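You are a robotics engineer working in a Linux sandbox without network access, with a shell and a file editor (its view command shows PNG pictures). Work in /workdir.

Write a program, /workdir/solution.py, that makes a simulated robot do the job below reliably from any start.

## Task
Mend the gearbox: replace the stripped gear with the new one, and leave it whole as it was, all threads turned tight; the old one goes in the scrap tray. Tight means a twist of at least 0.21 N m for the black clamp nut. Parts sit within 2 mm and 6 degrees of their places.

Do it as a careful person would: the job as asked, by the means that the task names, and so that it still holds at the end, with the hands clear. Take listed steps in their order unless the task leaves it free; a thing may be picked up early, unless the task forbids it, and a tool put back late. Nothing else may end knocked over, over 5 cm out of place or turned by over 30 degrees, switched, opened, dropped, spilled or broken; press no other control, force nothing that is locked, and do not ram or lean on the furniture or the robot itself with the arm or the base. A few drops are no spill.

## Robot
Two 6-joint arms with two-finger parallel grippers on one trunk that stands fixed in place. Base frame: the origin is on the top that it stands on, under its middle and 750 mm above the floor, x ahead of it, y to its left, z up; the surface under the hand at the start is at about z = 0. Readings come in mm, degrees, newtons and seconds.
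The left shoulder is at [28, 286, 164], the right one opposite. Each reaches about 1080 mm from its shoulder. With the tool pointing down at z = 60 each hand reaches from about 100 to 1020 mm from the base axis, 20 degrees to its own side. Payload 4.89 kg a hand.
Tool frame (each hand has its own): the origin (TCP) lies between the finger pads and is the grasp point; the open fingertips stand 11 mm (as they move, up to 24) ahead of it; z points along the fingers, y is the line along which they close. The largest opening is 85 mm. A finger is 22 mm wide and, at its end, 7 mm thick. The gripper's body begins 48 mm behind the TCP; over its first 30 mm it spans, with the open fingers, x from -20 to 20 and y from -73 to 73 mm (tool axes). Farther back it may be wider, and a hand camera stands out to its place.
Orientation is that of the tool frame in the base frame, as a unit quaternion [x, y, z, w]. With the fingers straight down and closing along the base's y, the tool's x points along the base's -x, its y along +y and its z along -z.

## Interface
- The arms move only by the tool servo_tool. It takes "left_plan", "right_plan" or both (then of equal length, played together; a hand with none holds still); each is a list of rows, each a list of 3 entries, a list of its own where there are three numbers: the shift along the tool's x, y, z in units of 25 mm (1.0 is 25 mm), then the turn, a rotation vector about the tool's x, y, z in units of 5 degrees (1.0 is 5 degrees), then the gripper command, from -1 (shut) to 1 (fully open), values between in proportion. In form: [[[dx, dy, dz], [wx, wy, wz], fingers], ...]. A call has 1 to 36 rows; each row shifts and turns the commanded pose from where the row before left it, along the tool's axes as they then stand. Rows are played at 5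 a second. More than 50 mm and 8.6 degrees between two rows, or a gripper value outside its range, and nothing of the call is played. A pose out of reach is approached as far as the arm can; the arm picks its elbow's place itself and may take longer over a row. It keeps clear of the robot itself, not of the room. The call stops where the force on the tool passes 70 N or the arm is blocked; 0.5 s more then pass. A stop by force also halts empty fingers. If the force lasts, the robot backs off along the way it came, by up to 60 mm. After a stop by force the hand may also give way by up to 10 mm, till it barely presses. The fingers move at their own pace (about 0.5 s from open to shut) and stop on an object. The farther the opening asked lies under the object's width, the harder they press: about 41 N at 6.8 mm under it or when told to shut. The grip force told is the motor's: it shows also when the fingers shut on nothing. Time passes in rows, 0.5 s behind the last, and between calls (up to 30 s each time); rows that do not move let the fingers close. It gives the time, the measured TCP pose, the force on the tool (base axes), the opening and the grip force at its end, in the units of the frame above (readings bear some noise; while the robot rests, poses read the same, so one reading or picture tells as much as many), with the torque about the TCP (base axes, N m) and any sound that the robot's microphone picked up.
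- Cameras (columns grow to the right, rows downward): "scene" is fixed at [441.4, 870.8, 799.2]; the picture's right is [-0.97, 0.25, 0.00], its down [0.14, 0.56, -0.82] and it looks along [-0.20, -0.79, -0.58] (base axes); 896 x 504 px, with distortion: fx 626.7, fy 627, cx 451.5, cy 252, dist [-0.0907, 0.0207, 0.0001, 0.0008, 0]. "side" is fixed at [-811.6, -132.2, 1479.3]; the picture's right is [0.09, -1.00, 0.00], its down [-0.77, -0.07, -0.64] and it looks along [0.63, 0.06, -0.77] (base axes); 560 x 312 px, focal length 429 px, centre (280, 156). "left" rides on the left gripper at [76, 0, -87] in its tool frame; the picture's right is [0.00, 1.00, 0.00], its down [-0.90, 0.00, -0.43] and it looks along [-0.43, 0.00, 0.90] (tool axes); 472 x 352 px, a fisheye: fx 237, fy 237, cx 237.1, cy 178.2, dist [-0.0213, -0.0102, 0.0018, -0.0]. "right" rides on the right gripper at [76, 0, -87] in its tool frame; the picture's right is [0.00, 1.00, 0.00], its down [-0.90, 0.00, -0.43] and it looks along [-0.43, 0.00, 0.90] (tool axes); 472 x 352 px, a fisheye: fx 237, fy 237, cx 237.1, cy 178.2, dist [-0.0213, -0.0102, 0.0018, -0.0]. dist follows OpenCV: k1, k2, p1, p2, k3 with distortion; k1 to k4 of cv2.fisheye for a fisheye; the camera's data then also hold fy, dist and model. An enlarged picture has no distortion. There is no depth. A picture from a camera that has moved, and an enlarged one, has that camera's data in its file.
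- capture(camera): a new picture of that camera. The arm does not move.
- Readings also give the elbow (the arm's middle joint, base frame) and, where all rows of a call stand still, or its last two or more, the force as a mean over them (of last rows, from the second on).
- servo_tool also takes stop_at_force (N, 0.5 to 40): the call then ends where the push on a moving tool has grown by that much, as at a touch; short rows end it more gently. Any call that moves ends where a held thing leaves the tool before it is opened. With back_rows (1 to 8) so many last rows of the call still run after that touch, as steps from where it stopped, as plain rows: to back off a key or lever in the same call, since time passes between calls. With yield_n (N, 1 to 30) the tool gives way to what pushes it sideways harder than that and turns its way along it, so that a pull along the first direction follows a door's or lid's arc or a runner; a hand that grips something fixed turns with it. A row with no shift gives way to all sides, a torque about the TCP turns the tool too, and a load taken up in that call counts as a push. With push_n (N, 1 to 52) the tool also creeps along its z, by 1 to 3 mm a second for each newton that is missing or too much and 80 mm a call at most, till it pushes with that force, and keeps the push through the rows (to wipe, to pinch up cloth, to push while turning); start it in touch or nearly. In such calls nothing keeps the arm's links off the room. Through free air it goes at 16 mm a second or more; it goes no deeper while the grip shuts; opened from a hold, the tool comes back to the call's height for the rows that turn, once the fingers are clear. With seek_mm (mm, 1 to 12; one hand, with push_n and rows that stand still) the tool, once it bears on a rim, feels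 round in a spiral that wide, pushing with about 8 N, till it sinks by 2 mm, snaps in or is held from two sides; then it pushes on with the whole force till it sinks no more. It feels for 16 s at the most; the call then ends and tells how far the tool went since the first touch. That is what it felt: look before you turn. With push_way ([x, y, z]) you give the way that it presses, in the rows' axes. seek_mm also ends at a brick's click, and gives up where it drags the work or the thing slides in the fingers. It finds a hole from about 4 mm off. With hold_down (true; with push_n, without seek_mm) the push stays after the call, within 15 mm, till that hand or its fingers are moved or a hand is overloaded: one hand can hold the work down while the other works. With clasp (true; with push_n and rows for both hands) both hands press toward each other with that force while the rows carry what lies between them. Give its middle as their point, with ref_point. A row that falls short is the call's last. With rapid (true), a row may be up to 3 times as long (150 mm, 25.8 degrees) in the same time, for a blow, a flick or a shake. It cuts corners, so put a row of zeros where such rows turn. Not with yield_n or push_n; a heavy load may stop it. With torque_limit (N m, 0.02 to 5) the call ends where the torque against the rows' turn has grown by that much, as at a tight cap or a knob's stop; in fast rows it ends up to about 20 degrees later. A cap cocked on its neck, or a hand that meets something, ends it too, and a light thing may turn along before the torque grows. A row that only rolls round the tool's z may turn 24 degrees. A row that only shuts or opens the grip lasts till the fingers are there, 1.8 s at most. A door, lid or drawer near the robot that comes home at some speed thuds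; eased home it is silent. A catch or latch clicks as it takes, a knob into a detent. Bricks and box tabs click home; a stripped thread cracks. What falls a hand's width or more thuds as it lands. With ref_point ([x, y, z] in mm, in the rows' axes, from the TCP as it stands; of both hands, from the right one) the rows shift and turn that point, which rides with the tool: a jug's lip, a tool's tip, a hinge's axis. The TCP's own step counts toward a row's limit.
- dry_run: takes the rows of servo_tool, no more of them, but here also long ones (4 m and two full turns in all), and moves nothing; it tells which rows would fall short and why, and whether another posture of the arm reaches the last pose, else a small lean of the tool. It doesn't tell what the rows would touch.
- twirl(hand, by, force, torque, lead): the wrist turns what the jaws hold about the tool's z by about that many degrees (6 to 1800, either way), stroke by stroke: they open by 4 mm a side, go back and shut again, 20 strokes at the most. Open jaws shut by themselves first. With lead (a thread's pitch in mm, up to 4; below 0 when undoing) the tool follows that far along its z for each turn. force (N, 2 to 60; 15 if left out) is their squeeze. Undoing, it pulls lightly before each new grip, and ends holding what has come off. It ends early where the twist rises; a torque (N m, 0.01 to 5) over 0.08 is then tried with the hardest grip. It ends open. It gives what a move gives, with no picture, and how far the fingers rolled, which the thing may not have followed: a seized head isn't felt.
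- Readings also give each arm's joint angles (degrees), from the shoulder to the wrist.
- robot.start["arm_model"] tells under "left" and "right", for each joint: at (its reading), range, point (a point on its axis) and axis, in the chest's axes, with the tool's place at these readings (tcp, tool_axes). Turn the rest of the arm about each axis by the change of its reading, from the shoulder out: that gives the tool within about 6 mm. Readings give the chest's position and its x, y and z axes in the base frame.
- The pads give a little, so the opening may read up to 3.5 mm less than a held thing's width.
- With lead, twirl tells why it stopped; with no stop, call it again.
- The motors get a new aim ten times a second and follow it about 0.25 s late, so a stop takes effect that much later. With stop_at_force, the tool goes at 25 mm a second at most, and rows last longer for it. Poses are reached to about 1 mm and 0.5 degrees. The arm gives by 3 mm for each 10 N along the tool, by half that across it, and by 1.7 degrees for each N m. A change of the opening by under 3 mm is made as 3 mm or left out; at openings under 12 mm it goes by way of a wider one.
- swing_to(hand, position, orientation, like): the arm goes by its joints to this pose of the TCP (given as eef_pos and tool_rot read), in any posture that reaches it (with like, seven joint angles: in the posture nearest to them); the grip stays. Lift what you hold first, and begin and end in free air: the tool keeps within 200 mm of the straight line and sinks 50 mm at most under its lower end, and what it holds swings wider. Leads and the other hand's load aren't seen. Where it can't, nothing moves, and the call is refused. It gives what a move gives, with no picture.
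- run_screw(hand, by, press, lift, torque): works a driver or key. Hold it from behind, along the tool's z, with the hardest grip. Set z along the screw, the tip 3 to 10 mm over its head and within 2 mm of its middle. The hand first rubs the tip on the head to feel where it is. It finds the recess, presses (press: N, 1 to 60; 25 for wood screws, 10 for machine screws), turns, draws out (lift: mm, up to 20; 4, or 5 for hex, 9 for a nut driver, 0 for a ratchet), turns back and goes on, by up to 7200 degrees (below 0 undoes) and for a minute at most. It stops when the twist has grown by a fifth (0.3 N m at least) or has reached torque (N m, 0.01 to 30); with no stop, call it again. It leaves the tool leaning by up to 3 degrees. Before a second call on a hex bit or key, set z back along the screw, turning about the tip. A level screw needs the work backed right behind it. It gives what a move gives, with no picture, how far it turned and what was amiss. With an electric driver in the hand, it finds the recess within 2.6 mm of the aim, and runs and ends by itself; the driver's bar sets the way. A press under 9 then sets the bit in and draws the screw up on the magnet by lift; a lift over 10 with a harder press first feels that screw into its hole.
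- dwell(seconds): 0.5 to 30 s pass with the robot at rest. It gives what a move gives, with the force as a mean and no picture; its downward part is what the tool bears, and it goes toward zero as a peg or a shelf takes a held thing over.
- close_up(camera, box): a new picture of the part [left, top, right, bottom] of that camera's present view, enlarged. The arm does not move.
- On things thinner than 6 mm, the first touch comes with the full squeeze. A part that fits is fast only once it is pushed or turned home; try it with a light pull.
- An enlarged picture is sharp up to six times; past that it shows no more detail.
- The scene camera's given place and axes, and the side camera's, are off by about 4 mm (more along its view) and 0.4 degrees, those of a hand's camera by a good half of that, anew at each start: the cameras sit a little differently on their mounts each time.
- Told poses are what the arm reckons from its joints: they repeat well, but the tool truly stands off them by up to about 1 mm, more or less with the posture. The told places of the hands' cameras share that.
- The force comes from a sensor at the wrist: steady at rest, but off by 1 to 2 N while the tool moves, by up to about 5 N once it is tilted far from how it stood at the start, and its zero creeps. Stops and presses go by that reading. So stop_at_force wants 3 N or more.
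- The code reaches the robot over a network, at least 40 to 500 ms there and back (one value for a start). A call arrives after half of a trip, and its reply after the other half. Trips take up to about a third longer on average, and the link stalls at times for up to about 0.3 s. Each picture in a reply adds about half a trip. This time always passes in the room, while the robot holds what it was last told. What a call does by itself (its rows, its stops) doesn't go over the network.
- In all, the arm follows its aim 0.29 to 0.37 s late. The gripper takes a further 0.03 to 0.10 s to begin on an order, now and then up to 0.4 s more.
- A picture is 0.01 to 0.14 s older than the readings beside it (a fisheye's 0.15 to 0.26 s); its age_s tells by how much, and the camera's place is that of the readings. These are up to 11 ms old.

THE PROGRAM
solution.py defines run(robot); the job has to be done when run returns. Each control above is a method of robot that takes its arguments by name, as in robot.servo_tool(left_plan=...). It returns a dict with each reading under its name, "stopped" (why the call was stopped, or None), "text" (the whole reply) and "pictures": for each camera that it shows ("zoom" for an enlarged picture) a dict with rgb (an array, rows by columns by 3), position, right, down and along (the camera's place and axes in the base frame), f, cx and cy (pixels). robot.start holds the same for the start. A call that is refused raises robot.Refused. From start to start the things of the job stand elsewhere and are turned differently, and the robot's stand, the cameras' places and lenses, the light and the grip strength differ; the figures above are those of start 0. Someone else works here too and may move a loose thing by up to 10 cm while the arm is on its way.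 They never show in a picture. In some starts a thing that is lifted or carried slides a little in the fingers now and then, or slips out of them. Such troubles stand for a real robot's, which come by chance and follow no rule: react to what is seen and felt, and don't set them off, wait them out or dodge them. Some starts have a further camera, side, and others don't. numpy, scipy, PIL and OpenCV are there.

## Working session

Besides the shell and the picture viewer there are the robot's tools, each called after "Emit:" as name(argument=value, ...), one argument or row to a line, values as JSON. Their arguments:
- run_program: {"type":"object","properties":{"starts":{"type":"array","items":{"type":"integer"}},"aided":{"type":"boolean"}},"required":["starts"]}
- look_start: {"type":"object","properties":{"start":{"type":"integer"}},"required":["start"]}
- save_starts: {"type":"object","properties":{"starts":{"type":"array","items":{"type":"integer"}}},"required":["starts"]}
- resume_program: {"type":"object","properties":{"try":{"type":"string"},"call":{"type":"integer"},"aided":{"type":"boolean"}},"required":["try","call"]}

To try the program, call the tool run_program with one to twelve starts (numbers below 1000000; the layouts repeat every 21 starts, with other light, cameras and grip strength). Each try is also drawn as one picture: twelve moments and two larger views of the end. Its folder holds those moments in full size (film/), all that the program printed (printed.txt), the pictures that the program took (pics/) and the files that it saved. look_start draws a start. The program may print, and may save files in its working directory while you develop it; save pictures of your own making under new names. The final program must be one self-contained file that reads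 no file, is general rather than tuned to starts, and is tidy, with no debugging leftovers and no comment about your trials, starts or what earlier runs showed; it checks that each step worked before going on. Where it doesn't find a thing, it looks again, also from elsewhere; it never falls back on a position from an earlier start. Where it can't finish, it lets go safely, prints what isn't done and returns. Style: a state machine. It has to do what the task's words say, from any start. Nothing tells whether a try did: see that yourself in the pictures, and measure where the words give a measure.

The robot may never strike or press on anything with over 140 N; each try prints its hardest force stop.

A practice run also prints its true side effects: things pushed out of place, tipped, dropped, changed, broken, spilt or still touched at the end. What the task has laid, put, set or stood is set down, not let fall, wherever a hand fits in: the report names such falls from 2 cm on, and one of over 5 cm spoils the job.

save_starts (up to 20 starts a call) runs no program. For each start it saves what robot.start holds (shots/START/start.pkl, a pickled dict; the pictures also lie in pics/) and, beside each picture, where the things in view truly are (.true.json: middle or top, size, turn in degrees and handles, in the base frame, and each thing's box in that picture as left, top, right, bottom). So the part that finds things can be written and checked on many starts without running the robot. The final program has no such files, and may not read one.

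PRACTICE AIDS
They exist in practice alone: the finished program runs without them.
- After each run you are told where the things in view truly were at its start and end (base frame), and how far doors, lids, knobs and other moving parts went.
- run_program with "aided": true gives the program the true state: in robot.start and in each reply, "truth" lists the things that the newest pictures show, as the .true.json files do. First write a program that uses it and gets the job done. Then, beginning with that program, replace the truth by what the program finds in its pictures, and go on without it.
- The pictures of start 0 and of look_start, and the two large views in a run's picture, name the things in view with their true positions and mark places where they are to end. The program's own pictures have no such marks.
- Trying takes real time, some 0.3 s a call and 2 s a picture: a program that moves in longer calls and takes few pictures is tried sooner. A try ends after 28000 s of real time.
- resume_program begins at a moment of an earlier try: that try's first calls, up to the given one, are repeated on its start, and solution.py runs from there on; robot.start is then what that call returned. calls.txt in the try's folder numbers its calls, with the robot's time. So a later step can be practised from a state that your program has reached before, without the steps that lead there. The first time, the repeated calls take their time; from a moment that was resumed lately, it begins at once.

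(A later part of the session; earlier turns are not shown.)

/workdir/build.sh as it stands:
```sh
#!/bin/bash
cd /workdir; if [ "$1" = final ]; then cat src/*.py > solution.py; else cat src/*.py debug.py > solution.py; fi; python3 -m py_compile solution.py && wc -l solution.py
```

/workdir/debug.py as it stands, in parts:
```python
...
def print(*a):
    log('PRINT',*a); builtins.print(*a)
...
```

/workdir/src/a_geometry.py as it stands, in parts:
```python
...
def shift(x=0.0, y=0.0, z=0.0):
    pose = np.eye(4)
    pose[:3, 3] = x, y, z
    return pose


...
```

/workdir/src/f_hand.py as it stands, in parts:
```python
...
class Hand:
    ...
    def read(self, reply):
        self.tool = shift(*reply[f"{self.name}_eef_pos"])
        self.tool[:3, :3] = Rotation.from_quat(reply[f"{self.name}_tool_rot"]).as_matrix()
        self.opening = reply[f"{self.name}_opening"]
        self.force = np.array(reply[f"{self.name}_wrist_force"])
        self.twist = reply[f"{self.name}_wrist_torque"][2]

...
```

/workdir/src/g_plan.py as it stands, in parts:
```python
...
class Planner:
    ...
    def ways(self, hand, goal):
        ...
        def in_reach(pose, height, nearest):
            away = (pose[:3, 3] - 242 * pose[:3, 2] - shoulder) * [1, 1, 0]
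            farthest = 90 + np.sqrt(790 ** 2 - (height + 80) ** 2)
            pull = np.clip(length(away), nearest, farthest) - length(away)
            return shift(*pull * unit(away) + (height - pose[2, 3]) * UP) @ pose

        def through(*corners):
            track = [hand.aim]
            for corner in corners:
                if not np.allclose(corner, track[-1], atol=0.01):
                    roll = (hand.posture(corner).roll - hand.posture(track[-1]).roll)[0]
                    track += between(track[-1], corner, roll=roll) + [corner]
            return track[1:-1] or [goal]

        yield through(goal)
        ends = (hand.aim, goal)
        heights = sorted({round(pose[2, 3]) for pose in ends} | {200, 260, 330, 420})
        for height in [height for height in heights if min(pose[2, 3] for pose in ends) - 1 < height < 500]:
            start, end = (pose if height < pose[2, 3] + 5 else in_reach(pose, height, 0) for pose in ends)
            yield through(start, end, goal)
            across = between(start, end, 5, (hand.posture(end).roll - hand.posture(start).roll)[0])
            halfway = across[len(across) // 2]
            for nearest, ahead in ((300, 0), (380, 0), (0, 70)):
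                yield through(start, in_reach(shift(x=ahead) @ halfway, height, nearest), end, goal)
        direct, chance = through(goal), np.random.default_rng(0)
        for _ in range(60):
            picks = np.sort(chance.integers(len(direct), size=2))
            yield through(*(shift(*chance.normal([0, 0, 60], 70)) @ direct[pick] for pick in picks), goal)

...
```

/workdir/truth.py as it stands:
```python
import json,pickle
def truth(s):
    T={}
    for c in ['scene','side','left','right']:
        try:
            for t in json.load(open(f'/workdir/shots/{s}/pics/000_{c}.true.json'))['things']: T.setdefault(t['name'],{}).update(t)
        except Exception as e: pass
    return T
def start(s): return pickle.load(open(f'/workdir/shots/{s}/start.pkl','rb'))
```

```bash
cd /workdir && cat debug.py mock.py inject.py dev.py sv2.py idx.py
```

```text
# ======================= development wrapper
import builtins, pickle, time as _time, os as _os, traceback as _tb
_T={'t':0.0,'n':0,'pic':0,'truth':{}, 'cpu':_time.process_time()}
def log(*a):
    with open('log.txt','a') as f: builtins.print('%d/%.0f'%(_T['n'],_T['t']),*a,file=f)
def print(*a):
    log('PRINT',*a); builtins.print(*a)
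def _f(v,n=1): return '('+' '.join('%.*f'%(n,x) for x in v)+')'
def _ps(T): return '%s y%.1f t%.1f'%(_f(T[:3,3]),yaw_of(T),tilt_of(T))
class _Robot:
    def __init__(s,r): s._r=r; s.start=r.start; s.Refused=r.Refused
    def __getattr__(s,name):
        f=getattr(s._r,name)
        def g(**k):
            o=f(**k); _T['n']+=1; _T['t']=o.get('time') or _T['t']
            if name=='servo_tool':
                h='left' if 'left_plan' in k else 'right'
                log('   ',h[0],len(k[h+'_plan']),{a:b for a,b in k.items() if 'plan' not in a and a!='push_way'} or '',_f(o[h+'_eef_pos']),'q%.0f'%o[h+'_joint angles'][6],'F',_f(o[h+'_wrist_force']),'T%.2f'%o[h+'_wrist_torque'][2],'op',o[h+'_opening'],o[h+'_finger_force'],
                    *[l.replace("the force on the tool changed by as much as was asked; the commanded pose now lies on the row's line, as far along as the tool got",'touch')[:260] for l in o['text'].split('\n') if not l.startswith(('time','left_','right_','chest','right joints','left joints'))])
            if name=='dry_run' and 'fall short' in o['text']: log('    DRY',o['text'][:200])
            if o.get('truth'): _T['truth']={t['name']:t for t in o['truth']}
            return o
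        return g
_N={'gearbox':'gearbox case','pinion':'brass pinion','output gear':'orange output gear','cover':'clear gearbox cover','clamp nut':'black clamp nut'}
def _err(th,pose=None):
    t=_T['truth'].get(_N.get(th.name,th.name)); pose=th.pose if pose is None else pose
    if not t or pose is None: return ''
    return 'err %s y%.0f truetilt %s'%(_f(carried(pose,[th.middle,0,th.size[2]/2])-t['centre']),wrap(yaw_of(pose)-t['yaw'],th.period or 1e-3),t['tilt'])
def _wrap(cls,name,after=None,before=None):
    f=getattr(cls,name)
    def g(*a,**k):
        if before: before(*a,**k)
        r=f(*a,**k)
        if after: after(r,*a,**k)
        return r
    g.__name__=name; setattr(cls,name,g)
def _saveview(v,hand,*a):
    _T['pic']+=1; v.id=_T['pic']
    pickle.dump(dict(data=v.data,err=hand.mount_error,tool=v.tool,opening=v.opening,truth=_T['truth'],hand=hand.name,load=hand.load and hand.load.name,hold=hand.hold,
        things={t.name:(t.pose,getattr(t,'place',None)) for t in [_T['m'].bench.case,_T['m'].bench.scrap,_T['m'].bench.spares]+_T['m'].bench.parts},state=_T.get('state'),part=_T['m'].part and _T['m'].part.name),open('v%03d.pkl'%v.id,'wb'))
_wrap(Hand,'look',_saveview); _wrap(Hand,'look_at',_saveview)
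_locate=locate
def locate(view,outline,guess,*a,**k):
    r=_locate(view,outline,guess,*a,**k)
    if not _T.get('quiet'): log('      loc v%s n%d share %.2f'%(getattr(view,'id','?'),len(outline),r[0]),_ps(r[1]),'d',_f(r[1][:3,3]-guess[:3,3]),'%.1f'%wrap(yaw_of(r[1])-yaw_of(guess)))
    return r
_wrap(Eyes,'sight',lambda r,s,h,p,*a,**k:log('  sight',p.name,r,_ps(p.pose),_err(p)))
_wrap(Eyes,'sight_case',lambda r,s,h,*a,**k:log('  sight_case',r,_ps(s.bench.case.pose),_err(s.bench.case)))
_wrap(Eyes,'sight_load',lambda r,s,h:log('  sight_load',r,'hold',_f(h.hold[:3,3]),_ps(h.tool@h.hold),_err(h.load,h.tool@h.hold)))
_wrap(Eyes,'find',lambda r,s,t,*a,**k:log('  find',t.name,r,t.pose is not None and _ps(t.pose),_err(t)))
_wrap(Eyes,'calibrate',lambda r,s,h,t:log('  calibrate',h.name,r,_f(h.mount_error[:3,3],2),_f(turn_of(h.mount_error),2),_err(t)))
_wrap(Hand,'settle',lambda r,h,g,*a:log('    settle',_f(h.tool[:3,3]-g[:3,3],2),_f(turn_of(inverse(g)@h.tool),2)))
_wrap(Mender,'sink',lambda r,m:log('  sink height %.1f'%m.height()))
def _quiet(*a): _T['quiet']=True
def _sightings(r,s,p,*a): _T['quiet']=False; log('  sightings',p.name,'v%d'%_T['pic'],*['| %.2f %s %s'%(x,_ps(q),_err(p,q)) for x,q in r[:2]])
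_wrap(Eyes,'sightings',_sightings,_quiet)
_wrap(Bench,'sort_in',lambda r,b,p:log('  sort_in',p.name,p.place,_ps(p.pose),_err(p)))
_wrap(Mender,'plan',lambda r,m,h:log('  plan',m.hand.name,'lean',m.grasp.lean,'w',m.grasp.width,_ps(r),'taker',m.taker and m.taker.name))
def _enter(n):
    def f(s,*a):
        _T['state']=n; log('STATE',n,s.part and s.part.name,s.goal,s.hand and s.hand.name,'cpu%.0f'%(_time.process_time()-_T['cpu']))
    return f
for _n in STATES if 'STATES' in globals() else 'survey identify approach take unscrew lift hand_over set_down release aim seat catch_thread tighten run_down recover finish search'.split():
    if hasattr(Mender,_n): _wrap(Mender,_n,before=_enter(_n))
def run(robot):
    try:
        m=_T['m']=Mender(_Robot(robot)); m.run()
    except Exception: log(_tb.format_exc()); raise
    log('END')
"""kinematic mock: perception replaced by truth; checks planning in all layouts"""
import sys,os
from dev import *
from truth import truth,start
import json
def full_truth(s):
    T={}
    for k in (s%21,s%21+21):
        if k<40: T.update(truth(k))
    for f in glob.glob(f'/workdir/runs/008_start{s%21}/sv*.pkl'): T.update(load(f).truth)
    for f in glob.glob(f'/workdir/overviews/{s%21}/*.pkl'): T.update(loadv(f).truth)
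    T.setdefault('gearbox leaflet',dict(centre=[-170,600,133],yaw=70))
    return T
class Mock:
    class Refused(Exception): pass
    def __init__(s,n):
        s.start=start(n); s.T=full_truth(n); s.t=0; s.n=0; s.pose={}; s.op={}; s.minleaf=1e9; s.mins={}
        for h in ('left','right'):
            T=shift(*s.start[h+'_eef_pos']); T[:3,:3]=Rotation.from_quat(s.start[h+'_tool_rot']).as_matrix(); s.pose[h]=T; s.op[h]=85
        s.thread=2100; s.on=True
        L=s.T['gearbox leaflet']; s.leaf=upright([*L['centre'][:2],0],L['yaw'])
        if carried(inverse(s.leaf),s.T['gearbox case']['centre'])[1]>0: s.leaf=s.leaf@turn(z=180)
        s.leafpts=carried(s.leaf,[[x,-96+t*140,t*265] for x in np.linspace(-210,210,30) for t in np.linspace(0,1,22)])
    def dry_run(s,**k): s.t+=.3; return {'text':'ok'}
    def servo_tool(s,**k):
        h='left' if 'left_plan' in k else 'right'; rows=k[h+'_plan']; assert 1<=len(rows)<=36; stop=None; m=s.m
        hand=[x for x in m.hands if x.name==h][0]; tw=0
        for d,w,g in rows:
            assert length(np.array(d))*25<=50 and (length(np.array(w))*5<=8.6 or (abs(w[2])*5<=24 and abs(w[0])+abs(w[1])<1e-5)),(d,w); assert -1<=g<=1
            new=s.pose[h]@shift(*np.array(d)*25)@turn(*np.array(w)*5)
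            s.op[h]=max((g+1)*42.5,m.part.width if m.part and hand is m.hand else 0); s.t+=.2
            if hand.load is m.bench.nut and g==-1 and s.on:
                s.thread+=w[2]*5; tw=max(0,s.thread-2090)*.013
                if 'torque_limit' in k and tw>.12: stop='torque'
                if 'stop_at_force' in k and d[2]<0:
                    if s.thread>0: stop="row's line"; break
                    s.on=False
            if hand.load and 'stop_at_force' in k and new[2,3]<s.pose[h][2,3]:
                isn=hand.load is m.bench.nut and m.goal=='case'
                if (new@hand.hold)[2,3]<m.target[2,3]+6*isn-1:
                    if isn: s.on=True; s.thread=1
                    stop="row's line"; break
            s.pose[h]=new
            P=Posture(hand.side,new[None]); B=np.hstack([P.whole,riding(new[None],hand.tips())])
            o=m.planner.other(hand)
            for n,v in (('leaf',gap(B,np.c_[s.leafpts,np.zeros(len(s.leafpts))])[0]),('other',gap(B,o.body())[0]),('own',gap(P.end,P.root)[0]),('mast',gap(B,MAST)[0]),('slack',P.slack[0])): s.mins[n]=min(s.mins.get(n,1e9),round(v))
            if stop: break
        s.t+=.8; s.n+=1
        o={'stopped':stop,'text':'','time':s.t}
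        for h in s.pose: o.update({h+'_eef_pos':s.pose[h][:3,3],h+'_tool_rot':Rotation.from_matrix(s.pose[h][:3,:3]).as_quat(),h+'_opening':s.op[h],h+'_wrist_force':[0,0,0],h+'_wrist_torque':[0,0,tw],h+'_finger_force':33})
        return o
def go(n,verbose=False):
    r=Mock(n); m=r.m=Mender(r); T=r.T; b=m.bench; E=m.eyes
    P=lambda k,z=0,c='centre':upright([*T[k][c][:2],z],T[k]['yaw'])
    def overlook(hand):
        if getattr(r,'done',0): return
        r.done=1; fs=glob.glob(f'/workdir/overviews/{n%21}/*.pkl')
        if fs:
            for f in fs: m.room.add(loadv(f))
        else:
            R=m.room; loc=carried(inverse(r.leaf),R.floor); occ=(abs(loc[...,0])<215)&(abs(loc[...,1])<100)
            occ|=(R.floor[...,0]>(330 if n%21==12 else 620))
            R.seen_free[:]=R.seen_free|~occ[...,None]
            for s in (1,-1,0): R.seen_free[length(R.floor-[60*abs(s),420*s,0])<85,0]=False
    E.overlook=overlook
    globals()['red_tray']=sys.modules['dev'].red_tray=lambda *a:P('gears scrap',0,'top')
    E.guesses=lambda t:[P('gearbox case') if t is b.case else P('new gear')]
    def find(t,g,tries=3):
        for hand in E.vantages(g[:3,3]+t.size[2]/2*UP): E.note(t,g); return True
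    E.find=find
    def cal(h,t): m.planner.roll_range(h,h.aim); h.calibrated=True; r.t+=12; return True
    E.calibrate=cal
    for k in dir(E):
        if k.startswith('sight') or k.startswith('confirm'): setattr(E,k,lambda *a,**k:True)
    E.sight=lambda h,p:h.calibrated or cal(h,p)
    for h in m.hands: h.look=lambda:None
    tv=m.planner.travel
    def travel(h,g):
        try: tv(h,g)
        except Trouble:
            if os.environ.get('WHY'): why(m.planner,h,g); sys.exit()
            raise
    m.planner.travel=travel
    out=[]; rel=m.release
    def release():
        out.append('%s:%s%s>%s'%(m.part.name[:3],m.hand.name[0],'%.0f'%(180-tilt_of(m.hand.aim)) if tilt_of(m.hand.aim)<175 else '',m.goal[0] if m.goal!='table' else '(%d,%d)'%tuple(m.target[:2,3]))); return rel()
    m.release=release
    m.leave_off=lambda:None
    t=time.time(); m.run()
    print(n,'OK' if m.tight else 'FAIL','t%.0f n%d cpu%.0f'%(r.t,r.n,time.time()-t),m.room.back,*r.mins.values(),' '.join(out),flush=True)
if __name__=='__main__':
    for n in map(int,sys.argv[1:]): go(n)

# fault injection: open the fingers for a moment after a carried distance
_INJ={'at':None,'gone':0.0}
_follow=Hand.follow
def _follow2(h,track,**k):
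    if not h.load or h.spread!=SHUT or _INJ['at'] is None or _T['state'] in('unscrew','tighten','run_down','take') or 'push_n' in k: return _follow(h,track,**k)
    d=_INJ['gone']+np.cumsum([length(b[:3,3]-a[:3,3]) for a,b in zip([h.aim,*track],track)])
    if d[-1]<_INJ['at']:
        _INJ['gone']=d[-1]; return _follow(h,track,**k)
    i=int(np.argmax(d>=_INJ['at'])); _INJ['at']=None
    if i>30: _follow(h,track[:i-20],**k); track=track[i-20:]; i=20
    i=max(i-1,0); tr=(track+track[-1:]*3)[:i+3]; rows=h.rows(tr)
    for r in list(rows.values())[0][i:]: r[2]=(h.opening+7)/42.5-1
    o=h.robot.servo_tool(**rows,**k); h.read(o); h.aim=h.tool
    log('INJECTED DROP',h.load.name,_ps(tr[i+1]@h.hold))
    return _follow(h,[h.aim])
Hand.follow=_follow2
import glob,pickle,sys,os,time
for _f in sorted(glob.glob('/workdir/src/*.py')): exec(compile(open(_f).read(),_f,'exec'))
from mont import mont
np.set_printoptions(suppress=True,linewidth=200,precision=2)
def load(f,err=np.eye(4),h=None):
    P=pickle.load(open(f,'rb')); st=P['state']
    h=h or min(('left','right'),key=lambda h:np.linalg.norm(np.array(st[h+'_eef_pos'])-P['position']))
    T=shift(*st[h+'_eef_pos']); T[:3,:3]=Rotation.from_quat(st[h+'_tool_rot']).as_matrix()
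    v=View(P,err,T,st[h+'_opening']); v.hand=h; v.truth={t['name']:t for t in P.get('truth') or []}; return v
def draw(v,items,k=2,crop=None):
    im=cv2.resize(np.ascontiguousarray((255*(v.rgb[...,::-1]/255.)**0.7).astype(np.uint8)),None,fx=k,fy=k,interpolation=cv2.INTER_CUBIC)
    for o,pose in items:
        o=placed(pose,o); X=o[facing(v.eye,o),0]; s=v.sees(X)
        for u,ok in zip(v.project(X),s):
            if np.abs(u).max()<3000: cv2.circle(im,tuple((((u+.5)*k-.5)*16).astype(int).tolist()),14,(0,255,0) if ok else (0,0,255),-1,cv2.LINE_AA,4)
    return im
def ps(T): return '(%.2f %.2f %.2f) yaw %.2f tilt %.2f'%(*T[:3,3],yaw_of(T),tilt_of(T))
def loadv(f):
    d=pickle.load(open(f,'rb')); v=View(d['data'],d['err'],d['tool'],d['opening']); v.d=d; v.truth=d['truth']; return v
BALLS=['foot']*3+['sh']*4+['up']*11+['el']*3+['fore']*10+['w1']*4+['w2']*4+['w3']*4+['body']*3+['cam']*2+['kn']*5+['f']*8+['load']*99
def why(pl,hand,goal,most=24):
    print('from',ps(hand.aim),hand.posture().roll,'to',ps(goal),hand.posture(goal).roll)
    other=pl.other(hand).body()
    for track in itertools.islice(pl.ways(hand,goal),most):
        fine=np.array([hand.aim]+[pose for a, b in zip([hand.aim, *track], track) for pose in between(a, b, 16)])
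        firm,loose,balls=pl.margins(hand,fine,hand.tips()); P=Posture(hand.side,fine)
        sh=np.minimum(12, loose[[0, -1]].min(0) - 3) - loose; i,j=np.unravel_index(sh.argmax(),sh.shape)
        print(len(track),'z%d'%fine[:,2,3].max(),'firm %.0f (%.0f %.0f) slack %.0f mast %.0f other %.0f short %.0f'%(firm.min(),firm[0],firm[-1],P.slack.min(),gap(balls,MAST).min(),gap(balls,other).min(),sh.max()),BALLS[j+18],balls[i,j+18,:3].round())
from dev import *
# sv2.py out cols width run:id,id ... with model overlay
def bench_of(v):
    b=Bench()
    for t in [b.case,b.scrap,b.spares]+b.parts:
        t.pose,pl=v.d['things'][t.name]
        if pl: t.place=pl
    return b
def getv(r,i): return loadv(glob.glob('runs/'+r.replace('_','_start'))[0]+'/v%03d.pkl'%int(i))
if __name__=='__main__':
  ims=[];L=[]
  for a in sys.argv[4:]:
    r,ids=a.split(':')
    for i in ids.split(','):
        v=getv(r,i); b=bench_of(v); v.screens=b.screens()
        it=[(t.outline,t.pose) for t in [b.case]+b.parts if t.pose is not None and getattr(t,'place','')!='hand']
        im=draw(v,it if not os.environ.get('NO') else [],2)
        if im.shape[0]!=im.shape[1]: im=cv2.copyMakeBorder(im,0,im.shape[1]-im.shape[0],0,0,0)
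        ims.append(im); L.append(f'{r}:{i} {v.d["state"]}')
  w=int(sys.argv[3]); cv2.imwrite(sys.argv[1],mont(ims,int(sys.argv[2]),(w,w),L))
from dev import *
from sv2 import bench_of,getv
def index(pats):
    out=[]
    for d in sorted(sum([glob.glob(f'runs/{p}*') for p in pats],[])):
        c=d+'/index.pkl'
        if not os.path.exists(c):
            L=[]
            for f in sorted(glob.glob(d+'/v*.pkl')):
                x=pickle.load(open(f,'rb')); x['f']=f; x['shape']=x['data']['rgb'].shape; x['focal']=x['data']['f']; del x['data']; L.append(x)
            for a,b in zip(L,L[1:]+[L[-1]] if L else []): a['after']=b['things']; a['hold_after']=b['hold']
            pickle.dump(L,open(c,'wb'))
        out+=pickle.load(open(c,'rb'))
    return out
```

```bash
cd /workdir && WHY=1 timeout 500 python3 mock.py 13 2>&1 | tail -40
```

```text
from (210.00 40.00 152.00) yaw 128.00 tilt 180.00 [107.86] to (234.23 -652.10 152.00) yaw 112.00 tilt 180.00 [-12.6]
16 z152 firm -146 (59 41) slack 1 mast -56 other 116 short 20 kn [ 178. -303.  214.]
16 z152 firm -146 (59 41) slack 1 mast -56 other 116 short 20 kn [ 178. -303.  214.]
18 z152 firm -69 (59 41) slack 48 mast 11 other 116 short 15 kn [ 339. -293.  214.]
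19 z152 firm -27 (59 41) slack 70 mast 47 other 116 short 53 body [ 373. -205.  267.]
17 z152 firm -73 (59 41) slack 45 mast 8 other 116 short 11 kn [ 333. -298.  214.]
22 z200 firm -144 (59 41) slack 1 mast -48 other 116 short 19 kn [ 178. -303.  262.]
24 z200 firm -76 (59 41) slack 48 mast 8 other 116 short 13 kn [ 327. -361.  262.]
25 z200 firm -39 (59 41) slack 70 mast 39 other 116 short 47 body [ 373. -205.  290.]
23 z200 firm -80 (59 41) slack 45 mast 6 other 116 short 10 kn [ 322. -371.  262.]
24 z260 firm -136 (59 41) slack 1 mast -34 other 116 short -9 kn [ 178. -303.  322.]
26 z260 firm -77 (59 41) slack 48 mast 13 other 116 short -11 kn [ 327. -361.  322.]
27 z260 firm -43 (59 41) slack 70 mast 40 other 116 short 28 f [ 380. -223.  265.]
25 z260 firm -80 (59 41) slack 45 mast 11 other 116 short -13 kn [ 322. -371.  322.]
26 z330 firm -122 (59 41) slack 1 mast -19 other 116 short -18 el [  51. -385.  588.]
28 z330 firm -68 (59 41) slack 48 mast 27 other 116 short -18 el [  51. -385.  588.]
29 z330 firm -37 (59 41) slack 70 mast 49 other 116 short 2 load [ 381. -200.  305.]
27 z330 firm -71 (59 41) slack 45 mast 25 other 116 short -18 el [  51. -385.  588.]
30 z420 firm -94 (59 41) slack 1 mast 12 other 116 short -18 el [ -75. -358.  588.]
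32 z420 firm -45 (59 41) slack 48 mast 52 other 116 short -18 el [ -75. -358.  588.]
33 z420 firm -17 (59 41) slack 70 mast 74 other 116 short -18 el [ -75. -358.  588.]
31 z420 firm -50 (59 41) slack 45 mast 50 other 116 short -18 el [ -75. -358.  588.]
21 z303 firm -148 (59 41) slack -14 mast -54 other 116 short 24 kn [ 172. -301.  263.]
26 z196 firm -173 (59 41) slack -39 mast -72 other 116 short 135 el [-84. -21. 205.]
23 z203 firm -174 (59 41) slack -42 mast -68 other 116 short 128 el [-60. -13. 201.]
```

```bash
cd /workdir && cat room_show.py && ls overviews/13 && ls v | head -30; python3 -c "
from truth import *
for k,t in truth(13).items(): print(k,t.get('centre',t.get('top')),t['size'],t['yaw'])"
```

```text
from dev import *
from mock import full_truth
ims=[]
for n in map(int,sys.argv[1:]):
    R=Room(); T=full_truth(n); b=Bench()
    for f in glob.glob(f'overviews/{n}/*.pkl'): R.add(loadv(f))
    P=lambda k,z=0,c='centre':upright([*T[k][c][:2],z],T[k]['yaw'])
    b.move_case(P('gearbox case')); b.scrap.pose=P('gears scrap',0,'top'); b.spares.pose=P('new gear')
    R.update(b.standing())
    H=((R.distances<0)*R.cells[...,2]+10*(R.distances<0)).max(2)
    im=np.dstack([H*0.85,(R.bare>0)*np.clip(90+R.bare*2,0,255),H*0.85]).astype(np.uint8)
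    for t in (b.case,b.scrap,b.spares): im[t.level_distance(R.floor)<0]=(0,160,255)
    L=Thing('l',(420,193,265),pose=P('gearbox leaflet')); im[abs(L.level_distance(R.floor))<5]=255
    ims.append(im)
cv2.imwrite('v/a.jpg',mont([cv2.resize(i,None,fx=3,fy=3,interpolation=0) for i in ims],3,None,sys.argv[1:]))
v001.pkl
v002.pkl
v003.pkl
v004.pkl
v005.pkl
v006.pkl
a.jpg
b.jpg
gearbox case [246.0, -289.0, 45.0] [170.0, 104.0, 90.0] -97.0
brass pinion [253.0, -233.0, 59.0] [27.0, 27.0, 10.0] -97.0
new gear [214.0, -92.0, 14.0] [59.0, 59.0, 20.0] -86.0
orange output gear [242.0, -321.0, 82.0] [75.0, 75.0, 33.0] -97.0
clear gearbox cover [246.0, -289.0, 84.0] [156.0, 92.0, 16.0] -97.0
black clamp nut [248.0, -273.0, 93.0] [30.0, 30.0, 26.0] -97.0
stripped gear [248.0, -273.0, 64.0] [59.0, 59.0, 20.0] -97.0
gears scrap [231.0, -629.0, 4.0] [144.0, 124.0] -113.0
gearbox leaflet [470.0, -330.0, 133.0] [420.0, 193.0, 265.0] -97.0
spares tray [218.0, -92.0, 21.0] [150.0, 130.0, 41.0] -86.0
scrap tray [231.0, -629.0, 26.0] [150.0, 130.0, 51.0] -113.0
```

```bash
cd /workdir && python3 - <<'E'
s=open('src/g_plan.py').read()
old='''            halfway = across[len(across) // 2]
            for nearest, ahead in ((300, 0), (380, 0), (0, 70)):
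                yield through(start, in_reach(shift(x=ahead) @ halfway, height, nearest), end, goal)
'''
new='''            quarters = [across[k * len(across) // 4] for k in (1, 2, 3)]
            for nearest, ahead in ((290, 0), (340, 0), (400, 0), (0, 70)):
                yield through(start, *(in_reach(shift(x=ahead) @ pose, height, nearest) for pose in quarters), end, goal)
'''
assert old in s
open('src/g_plan.py','w').write(s.replace(old,new))
E
(timeout 570 python3 mock.py 13 12 11 10 17 0 9 1 2 3 > /tmp/m1.txt 2>&1 &) ; timeout 570 python3 mock.py 4 5 6 7 8 14 15 16 18 19 20 > /tmp/m2.txt 2>&1; sleep 5; cat /tmp/m1.txt /tmp/m2.txt
```

```text
13 OK t476 n219 cpu37 -190.0 29 32 79 74 15 cla:l>(430,-20) cov:l>(350,-20) out:l>(530,0) str:l>(210,40) str:r>s new:l>c out:l>c cov:l>c cla:l>c
12 OK t565 n321 cpu20 -348.0 70 10 76 33 7 cla:r>(230,280) cov:r15>(250,120) out:r15>(250,-80) str:r>(270,220) str:l>s new:r15>c out:r15>c cov:r15>c cla:r>c
11 OK t551 n319 cpu28 -190.0 25 27 151 56 22 cla:l>(190,-20) cov:l>(390,220) out:l>(250,-220) str:l>s new:r>(230,40) new:l>c out:l>c cov:l>c cla:l>c
10 OK t630 n373 cpu48 -190.0 11 30 100 84 15 cla:l>(430,0) cov:l>(530,60) out:l>(250,-160) str:l>(370,-40) str:r15>s new:l>c out:l>c cov:l>c cla:l>c
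17 OK t421 n186 cpu19 -98.0 24 299 160 155 15 cla:l>(510,20) cov:l>(430,40) out:l>(570,80) str:l15>s new:r>(550,-80) new:l>c out:l>c cov:l>c cla:l>c
0 OK t460 n223 cpu22 -190.0 29 51 145 33 15 cla:r>(290,20) cov:r>(290,-120) out:r>(250,100) str:l>s new:r>c out:r>c cov:l>c cla:l>c
9 OK t447 n224 cpu21 -190.0 30 38 161 37 15 cla:r>(290,-100) cov:r>(270,380) out:r>(270,0) str:l>s new:r>c out:r>c cov:r>c cla:r>c
1 OK t421 n175 cpu30 -190.0 27 54 122 72 15 cla:r>(390,-240) cov:r>(250,-100) out:r>(390,-320) str:l>s new:r>c out:r>c cov:r>c cla:r>c
2 OK t404 n175 cpu19 -190.0 21 72 119 73 15 cla:r>(290,-140) cov:r>(390,-320) out:r>(330,-200) str:l>s new:r>c out:r>c cov:r>c cla:r>c
4 OK t433 n210 cpu17 -190.0 31 51 160 46 15 cla:l>(190,-160) cov:l>(470,280) out:l>(290,-100) str:l>s new:r>c out:r>c cov:l>c cla:l>c
5 OK t398 n175 cpu24 -190.0 32 49 163 32 15 cla:l>(390,200) cov:l>(510,220) out:l>(230,-200) str:l>s new:r>c out:l>c cov:l>c cla:l>c
6 OK t481 n234 cpu20 -190.0 36 52 111 37 15 cla:r>(270,400) cov:r>(390,360) out:r>(250,-100) str:l>s new:r>c out:r>c cov:l>c cla:r>c
7 OK t416 n195 cpu24 -190.0 53 41 144 60 15 cla:l>(270,-20) cov:l>(390,240) out:l>(190,20) str:l>s new:r15>c out:l>c cov:l>c cla:l>c
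8 OK t426 n192 cpu31 -190.0 42 40 149 60 15 cla:l>(210,0) cov:l>(450,220) out:l>(290,60) str:l>s new:r15>c out:l>c cov:l>c cla:l>c
14 OK t445 n217 cpu22 -190.0 40 65 130 36 15 cla:r>(330,-100) cov:r>(370,-240) out:r>(270,140) str:l>s new:r>c out:r>c cov:r>c cla:r>c
15 OK t462 n218 cpu21 -190.0 14 37 154 19 15 cla:r>(390,-220) cov:l>(550,-260) out:l>(230,60) str:l>s new:r>c out:l>c cov:l>c cla:r>c
16 OK t425 n179 cpu18 -190.0 30 48 96 70 15 cla:r>(290,-120) cov:r>(290,200) out:r>(370,380) str:l>s new:r>c out:l>c cov:r>c cla:r>c
18 OK t450 n220 cpu20 -190.0 49 41 158 67 15 cla:r>(310,-120) cov:r>(430,-260) out:r>(310,-20) str:l>s new:r>c out:r>c cov:r>c cla:r>c
19 OK t392 n176 cpu15 -190.0 41 52 148 49 15 cla:r>(290,-120) cov:r>(250,400) out:r>(370,-180) str:l>s new:r>c out:r>c cov:r>c cla:r>c
20 OK t455 n199 cpu27 -190.0 37 71 115 42 15 cla:r>(370,-240) cov:r>(390,-340) out:r>(130,-40) str:l>s new:r>c out:r>c cov:r>c cla:r>c
```

```bash
cd /workdir && cat /tmp/m1.txt | tail -1; ./build.sh
```

```text
2 OK t404 n175 cpu19 -190.0 21 72 119 73 15 cla:r>(290,-140) cov:r>(390,-320) out:r>(330,-200) str:l>s new:r>c out:r>c cov:r>c cla:r>c
1940 solution.py
```

Emit:
run_program(
  starts=[58,60,61,54],
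  aided=true,
)

```text
start 58: the program ran to its end; ended at 637 s after 305 calls; force stops 0; side effects: none; picture: runs/018_start58/film.png
truly, at the start (base frame, mm): gearbox case middle [198.0, 55.0, 45.0], turned -69.0 degrees; brass pinion middle [178.0, 107.0, 59.0], turned -69.0 degrees; new gear middle [215.0, 321.0, 14.0], turned -68.0 degrees; orange output gear middle [210.0, 25.0, 82.0], turned -69.0 degrees; clear gearbox cover middle [198.0, 55.0, 84.0], turned -69.0 degrees; black clamp nut middle [192.0, 70.0, 93.0], turned -69.0 degrees; stripped gear middle [192.0, 70.0, 64.0], turned -69.0 degrees; gears scrap top [226.0, -281.0, 4.0], turned -96.0 degrees; gearbox leaflet middle [469.0, -62.0, 133.0], turned -78.0 degrees; blue t-shirt middle [311.0, 572.0, 28.0], its own corners (two of the hem, then the upper outer ends) [[252.0, 520.0, 2.0], [290.0, 608.0, 1.0], [369.0, 508.0, 1.0], [327.0, 525.0, 37.0]], the middle of its top edge [335.0, 535.0, 29.0], 22% lying open
truly, at the end (base frame, mm): gearbox case middle [198.0, 54.0, 45.0], turned -69.0 degrees; brass pinion middle [178.0, 106.0, 59.0], turned -69.0 degrees; new gear middle [192.0, 69.0, 64.0], turned -69.0 degrees; orange output gear middle [209.0, 24.0, 82.0], turned -159.0 degrees; clear gearbox cover middle [198.0, 55.0, 84.0], turned -69.0 degrees; black clamp nut middle [192.0, 69.0, 93.0], turned -109.0 degrees; stripped gear middle [220.0, -285.0, 14.0], turned -35.0 degrees; gears scrap top [226.0, -281.0, 4.0], turned -96.0 degrees
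The gearbox is mended.

start 60: the program ran to its end; ended at 616 s after 361 calls; force stops 0; side effects: none; picture: runs/018_start60/film.png
truly, at the start (base frame, mm): gearbox case middle [174.0, 8.0, 45.0], turned -84.0 degrees; brass pinion middle [169.0, 64.0, 59.0], turned -84.0 degrees; new gear middle [237.0, 217.0, 14.0], turned -67.0 degrees; orange output gear middle [177.0, -24.0, 82.0], turned -84.0 degrees; clear gearbox cover middle [174.0, 8.0, 84.0], turned -84.0 degrees; black clamp nut middle [173.0, 24.0, 93.0], turned -84.0 degrees; stripped gear middle [173.0, 24.0, 64.0], turned -84.0 degrees; gears scrap top [235.0, -299.0, 4.0], turned -84.0 degrees; gearbox leaflet middle [482.0, 61.0, 133.0], turned -79.0 degrees; spares tray middle [241.0, 219.0, 21.0], turned -67.0 degrees
truly, at the end (base frame, mm): gearbox case middle [168.0, 5.0, 45.0], turned -81.0 degrees; brass pinion middle [160.0, 60.0, 59.0], turned -81.0 degrees; new gear middle [166.0, 21.0, 64.0], turned -81.0 degrees; orange output gear middle [173.0, -27.0, 82.0], turned -171.0 degrees; clear gearbox cover middle [168.0, 5.0, 84.0], turned -81.0 degrees; black clamp nut middle [166.0, 20.0, 93.0], turned 22.0 degrees; stripped gear middle [231.0, -299.0, 14.0], turned -84.0 degrees; gears scrap top [235.0, -299.0, 4.0], turned -84.0 degrees
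The gearbox is mended.

start 61: the program ran to its end; ended at 547 s after 312 calls; force stops 0; side effects: none; picture: runs/018_start61/film.png
truly, at the start (base frame, mm): gearbox case middle [197.0, 3.0, 45.0], turned -107.0 degrees; brass pinion middle [213.0, 57.0, 59.0], turned -107.0 degrees; new gear middle [206.0, 229.0, 14.0], turned -107.0 degrees; orange output gear middle [188.0, -27.0, 82.0], turned -107.0 degrees; clear gearbox cover middle [197.0, 3.0, 84.0], turned -107.0 degrees; black clamp nut middle [202.0, 18.0, 93.0], turned -107.0 degrees; stripped gear middle [202.0, 18.0, 64.0], turned -107.0 degrees; gears scrap top [222.0, -291.0, 4.0], turned -87.0 degrees; gearbox leaflet middle [472.0, 109.0, 133.0], turned -93.0 degrees
truly, at the end (base frame, mm): gearbox case middle [196.0, 2.0, 45.0], turned -107.0 degrees; brass pinion middle [212.0, 56.0, 59.0], turned -107.0 degrees; new gear middle [201.0, 18.0, 64.0], turned -107.0 degrees; orange output gear middle [187.0, -28.0, 82.0], turned -107.0 degrees; clear gearbox cover middle [196.0, 2.0, 84.0], turned -108.0 degrees; black clamp nut middle [201.0, 18.0, 93.0], turned -81.0 degrees; stripped gear middle [222.0, -296.0, 14.0], turned -147.0 degrees; gears scrap top [222.0, -291.0, 4.0], turned -87.0 degrees
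The gearbox is mended.

start 54: the program ran to its end; ended at 436 s after 280 calls; force stops 0; side effects: none; picture: runs/018_start54/film.png
truly, at the start (base frame, mm): gearbox case middle [214.0, 450.0, 45.0], turned 97.0 degrees; brass pinion middle [221.0, 395.0, 59.0], turned 97.0 degrees; new gear middle [93.0, 162.0, 14.0], turned 84.0 degrees; orange output gear middle [210.0, 482.0, 82.0], turned 97.0 degrees; clear gearbox cover middle [214.0, 450.0, 84.0], turned 97.0 degrees; black clamp nut middle [216.0, 435.0, 93.0], turned 97.0 degrees; stripped gear middle [216.0, 435.0, 64.0], turned 97.0 degrees; gears scrap top [88.0, 740.0, 4.0], turned 112.0 degrees
truly, at the end (base frame, mm): gearbox case middle [214.0, 454.0, 45.0], turned 98.0 degrees; brass pinion middle [221.0, 398.0, 59.0], turned 98.0 degrees; new gear middle [93.0, 162.0, 14.0], turned 84.0 degrees; orange output gear middle [171.0, 300.0, 17.0], turned 97.0 degrees; clear gearbox cover middle [239.0, 51.0, 8.0], turned 67.0 degrees; black clamp nut middle [252.0, 260.0, 13.0], turned 21.0 degrees; stripped gear middle [271.0, 700.0, 10.0], turned 28.0 degrees; gears scrap top [88.0, 740.0, 4.0], turned 112.0 degrees
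set_down: the left arm found no free way
set_down: the left arm found no free way
set_down: the left arm found no free way
set_down: the left arm found no free way
set_down: the left arm found no free way
set_down: the right arm found no free way
set_down: the right arm found no free way
set_down: the right arm found no free way
set_down: the left arm found no free way
set_down: the right arm found no free way
Not done: the stripped gear is not in the scrap tray; the new gear is not in its place; the output gear is not in its place; the cover is not in its place; the clamp nut is not in its place; the clamp nut has not been tightened.
```

```bash
cd /workdir; grep -v "^[0-9/]*      loc\|settle" runs/018_start54/log.txt | grep -n "STATE\|PRINT\|DRY\|plan" | cut -c1-220 | tail -90
```

```text
1:0/0 STATE survey None None left cpu0
10:20/24 STATE identify None None left cpu2
27:28/40 STATE approach clamp nut table left cpu16
28:28/40   plan right lean 0 w 30 (218.2 434.6 118.5) y7.6 t180.0 taker None
84:45/77 STATE take clamp nut table right cpu31
85:45/77   plan right lean 0 w 30 (214.8 434.2 118.5) y7.5 t180.0 taker None
90:49/85 STATE unscrew clamp nut table right cpu31
194:152/240 STATE lift clamp nut table right cpu32
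196:153/242 STATE set_down clamp nut table right cpu32
206:159/253 STATE release clamp nut table right cpu33
212:163/258 STATE approach cover table right cpu34
213:163/258   plan right lean -15 w 38 (212.2 477.1 106.6) y-52.5 t165.0 taker None
222:167/261 STATE take cover table right cpu35
223:167/261   plan right lean -15 w 38 (211.8 476.0 106.6) y-52.4 t165.0 taker None
227:170/267 STATE lift cover table right cpu35
229:171/270 STATE set_down cover table right cpu35
239:177/285 STATE release cover table right cpu40
245:181/290 STATE approach output gear table right cpu41
246:181/290   plan right lean -15 w 24 (212.0 475.8 103.8) y-52.6 t165.0 taker None
255:185/294 STATE take output gear table right cpu42
256:185/294   plan right lean -15 w 24 (211.9 475.2 103.8) y-52.4 t165.0 taker None
261:189/302 STATE lift output gear table right cpu42
263:190/305 STATE set_down output gear table right cpu42
273:196/316 STATE release output gear table right cpu43
280:200/321 STATE approach stripped gear scrap right cpu43
281:200/321   plan right lean 0 w 26.6 (214.6 432.4 88.8) y-7.4 t180.0 taker left
289:204/324 STATE take stripped gear scrap right cpu44
290:204/324   plan right lean 0 w 26.6 (214.2 432.8 88.8) y-7.0 t180.0 taker left
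295:208/332 STATE lift stripped gear scrap right cpu45
297:209/335 STATE set_down stripped gear table right cpu45
307:215/347 STATE release stripped gear table right cpu47
314:219/351 STATE approach stripped gear scrap right cpu47
315:219/351   plan left lean 0 w 26.6 (270.3 180.8 34.5) y-156.8 t180.0 taker None
357:235/378 STATE take stripped gear scrap left cpu53
358:235/378   plan left lean 0 w 26.6 (272.0 181.4 34.5) y-156.7 t180.0 taker None
365:239/385 STATE lift stripped gear scrap left cpu55
367:240/387 STATE set_down stripped gear scrap left cpu55
369:242/394 PRINT set_down: the left arm found no free way
370:242/394 STATE recover stripped gear scrap left cpu56
371:242/394 STATE set_down stripped gear scrap left cpu56
374:246/397 PRINT set_down: the left arm found no free way
375:246/397 STATE recover stripped gear scrap left cpu56
376:246/397 STATE set_down stripped gear scrap left cpu56
379:250/400 PRINT set_down: the left arm found no free way
380:250/400 STATE recover stripped gear scrap left cpu56
381:250/400 STATE set_down stripped gear scrap left cpu56
384:254/402 PRINT set_down: the left arm found no free way
385:254/402 STATE recover stripped gear scrap left cpu57
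386:254/402 STATE set_down stripped gear scrap left cpu57
389:258/406 PRINT set_down: the left arm found no free way
390:258/406 STATE recover stripped gear scrap left cpu57
391:258/406 STATE set_down stripped gear scrap left cpu57
393:260/408 PRINT set_down: the right arm found no free way
394:260/408 STATE recover stripped gear scrap left cpu57
395:260/408 STATE set_down stripped gear scrap left cpu57
397:262/411 PRINT set_down: the right arm found no free way
398:262/411 STATE recover stripped gear scrap left cpu57
399:262/411 STATE set_down stripped gear scrap left cpu57
401:264/412 PRINT set_down: the right arm found no free way
402:264/412 STATE recover stripped gear scrap left cpu57
403:264/412 STATE set_down stripped gear scrap left cpu57
405:266/413 PRINT set_down: the left arm found no free way
406:266/413 STATE recover stripped gear scrap left cpu57
407:266/413 STATE set_down stripped gear scrap left cpu57
409:268/415 PRINT set_down: the right arm found no free way
410:268/415 STATE recover stripped gear scrap left cpu57
411:268/415 STATE set_down stripped gear table left cpu57
421:274/426 STATE release stripped gear table left cpu58
428:278/430 STATE finish stripped gear table left cpu59
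430:280/436 PRINT Not done: the stripped gear is not in the scrap tray; the new gear is not in its place; the output gear is not in its place; the cover is not in its place; the clamp nut is not in its place; the clamp n
```

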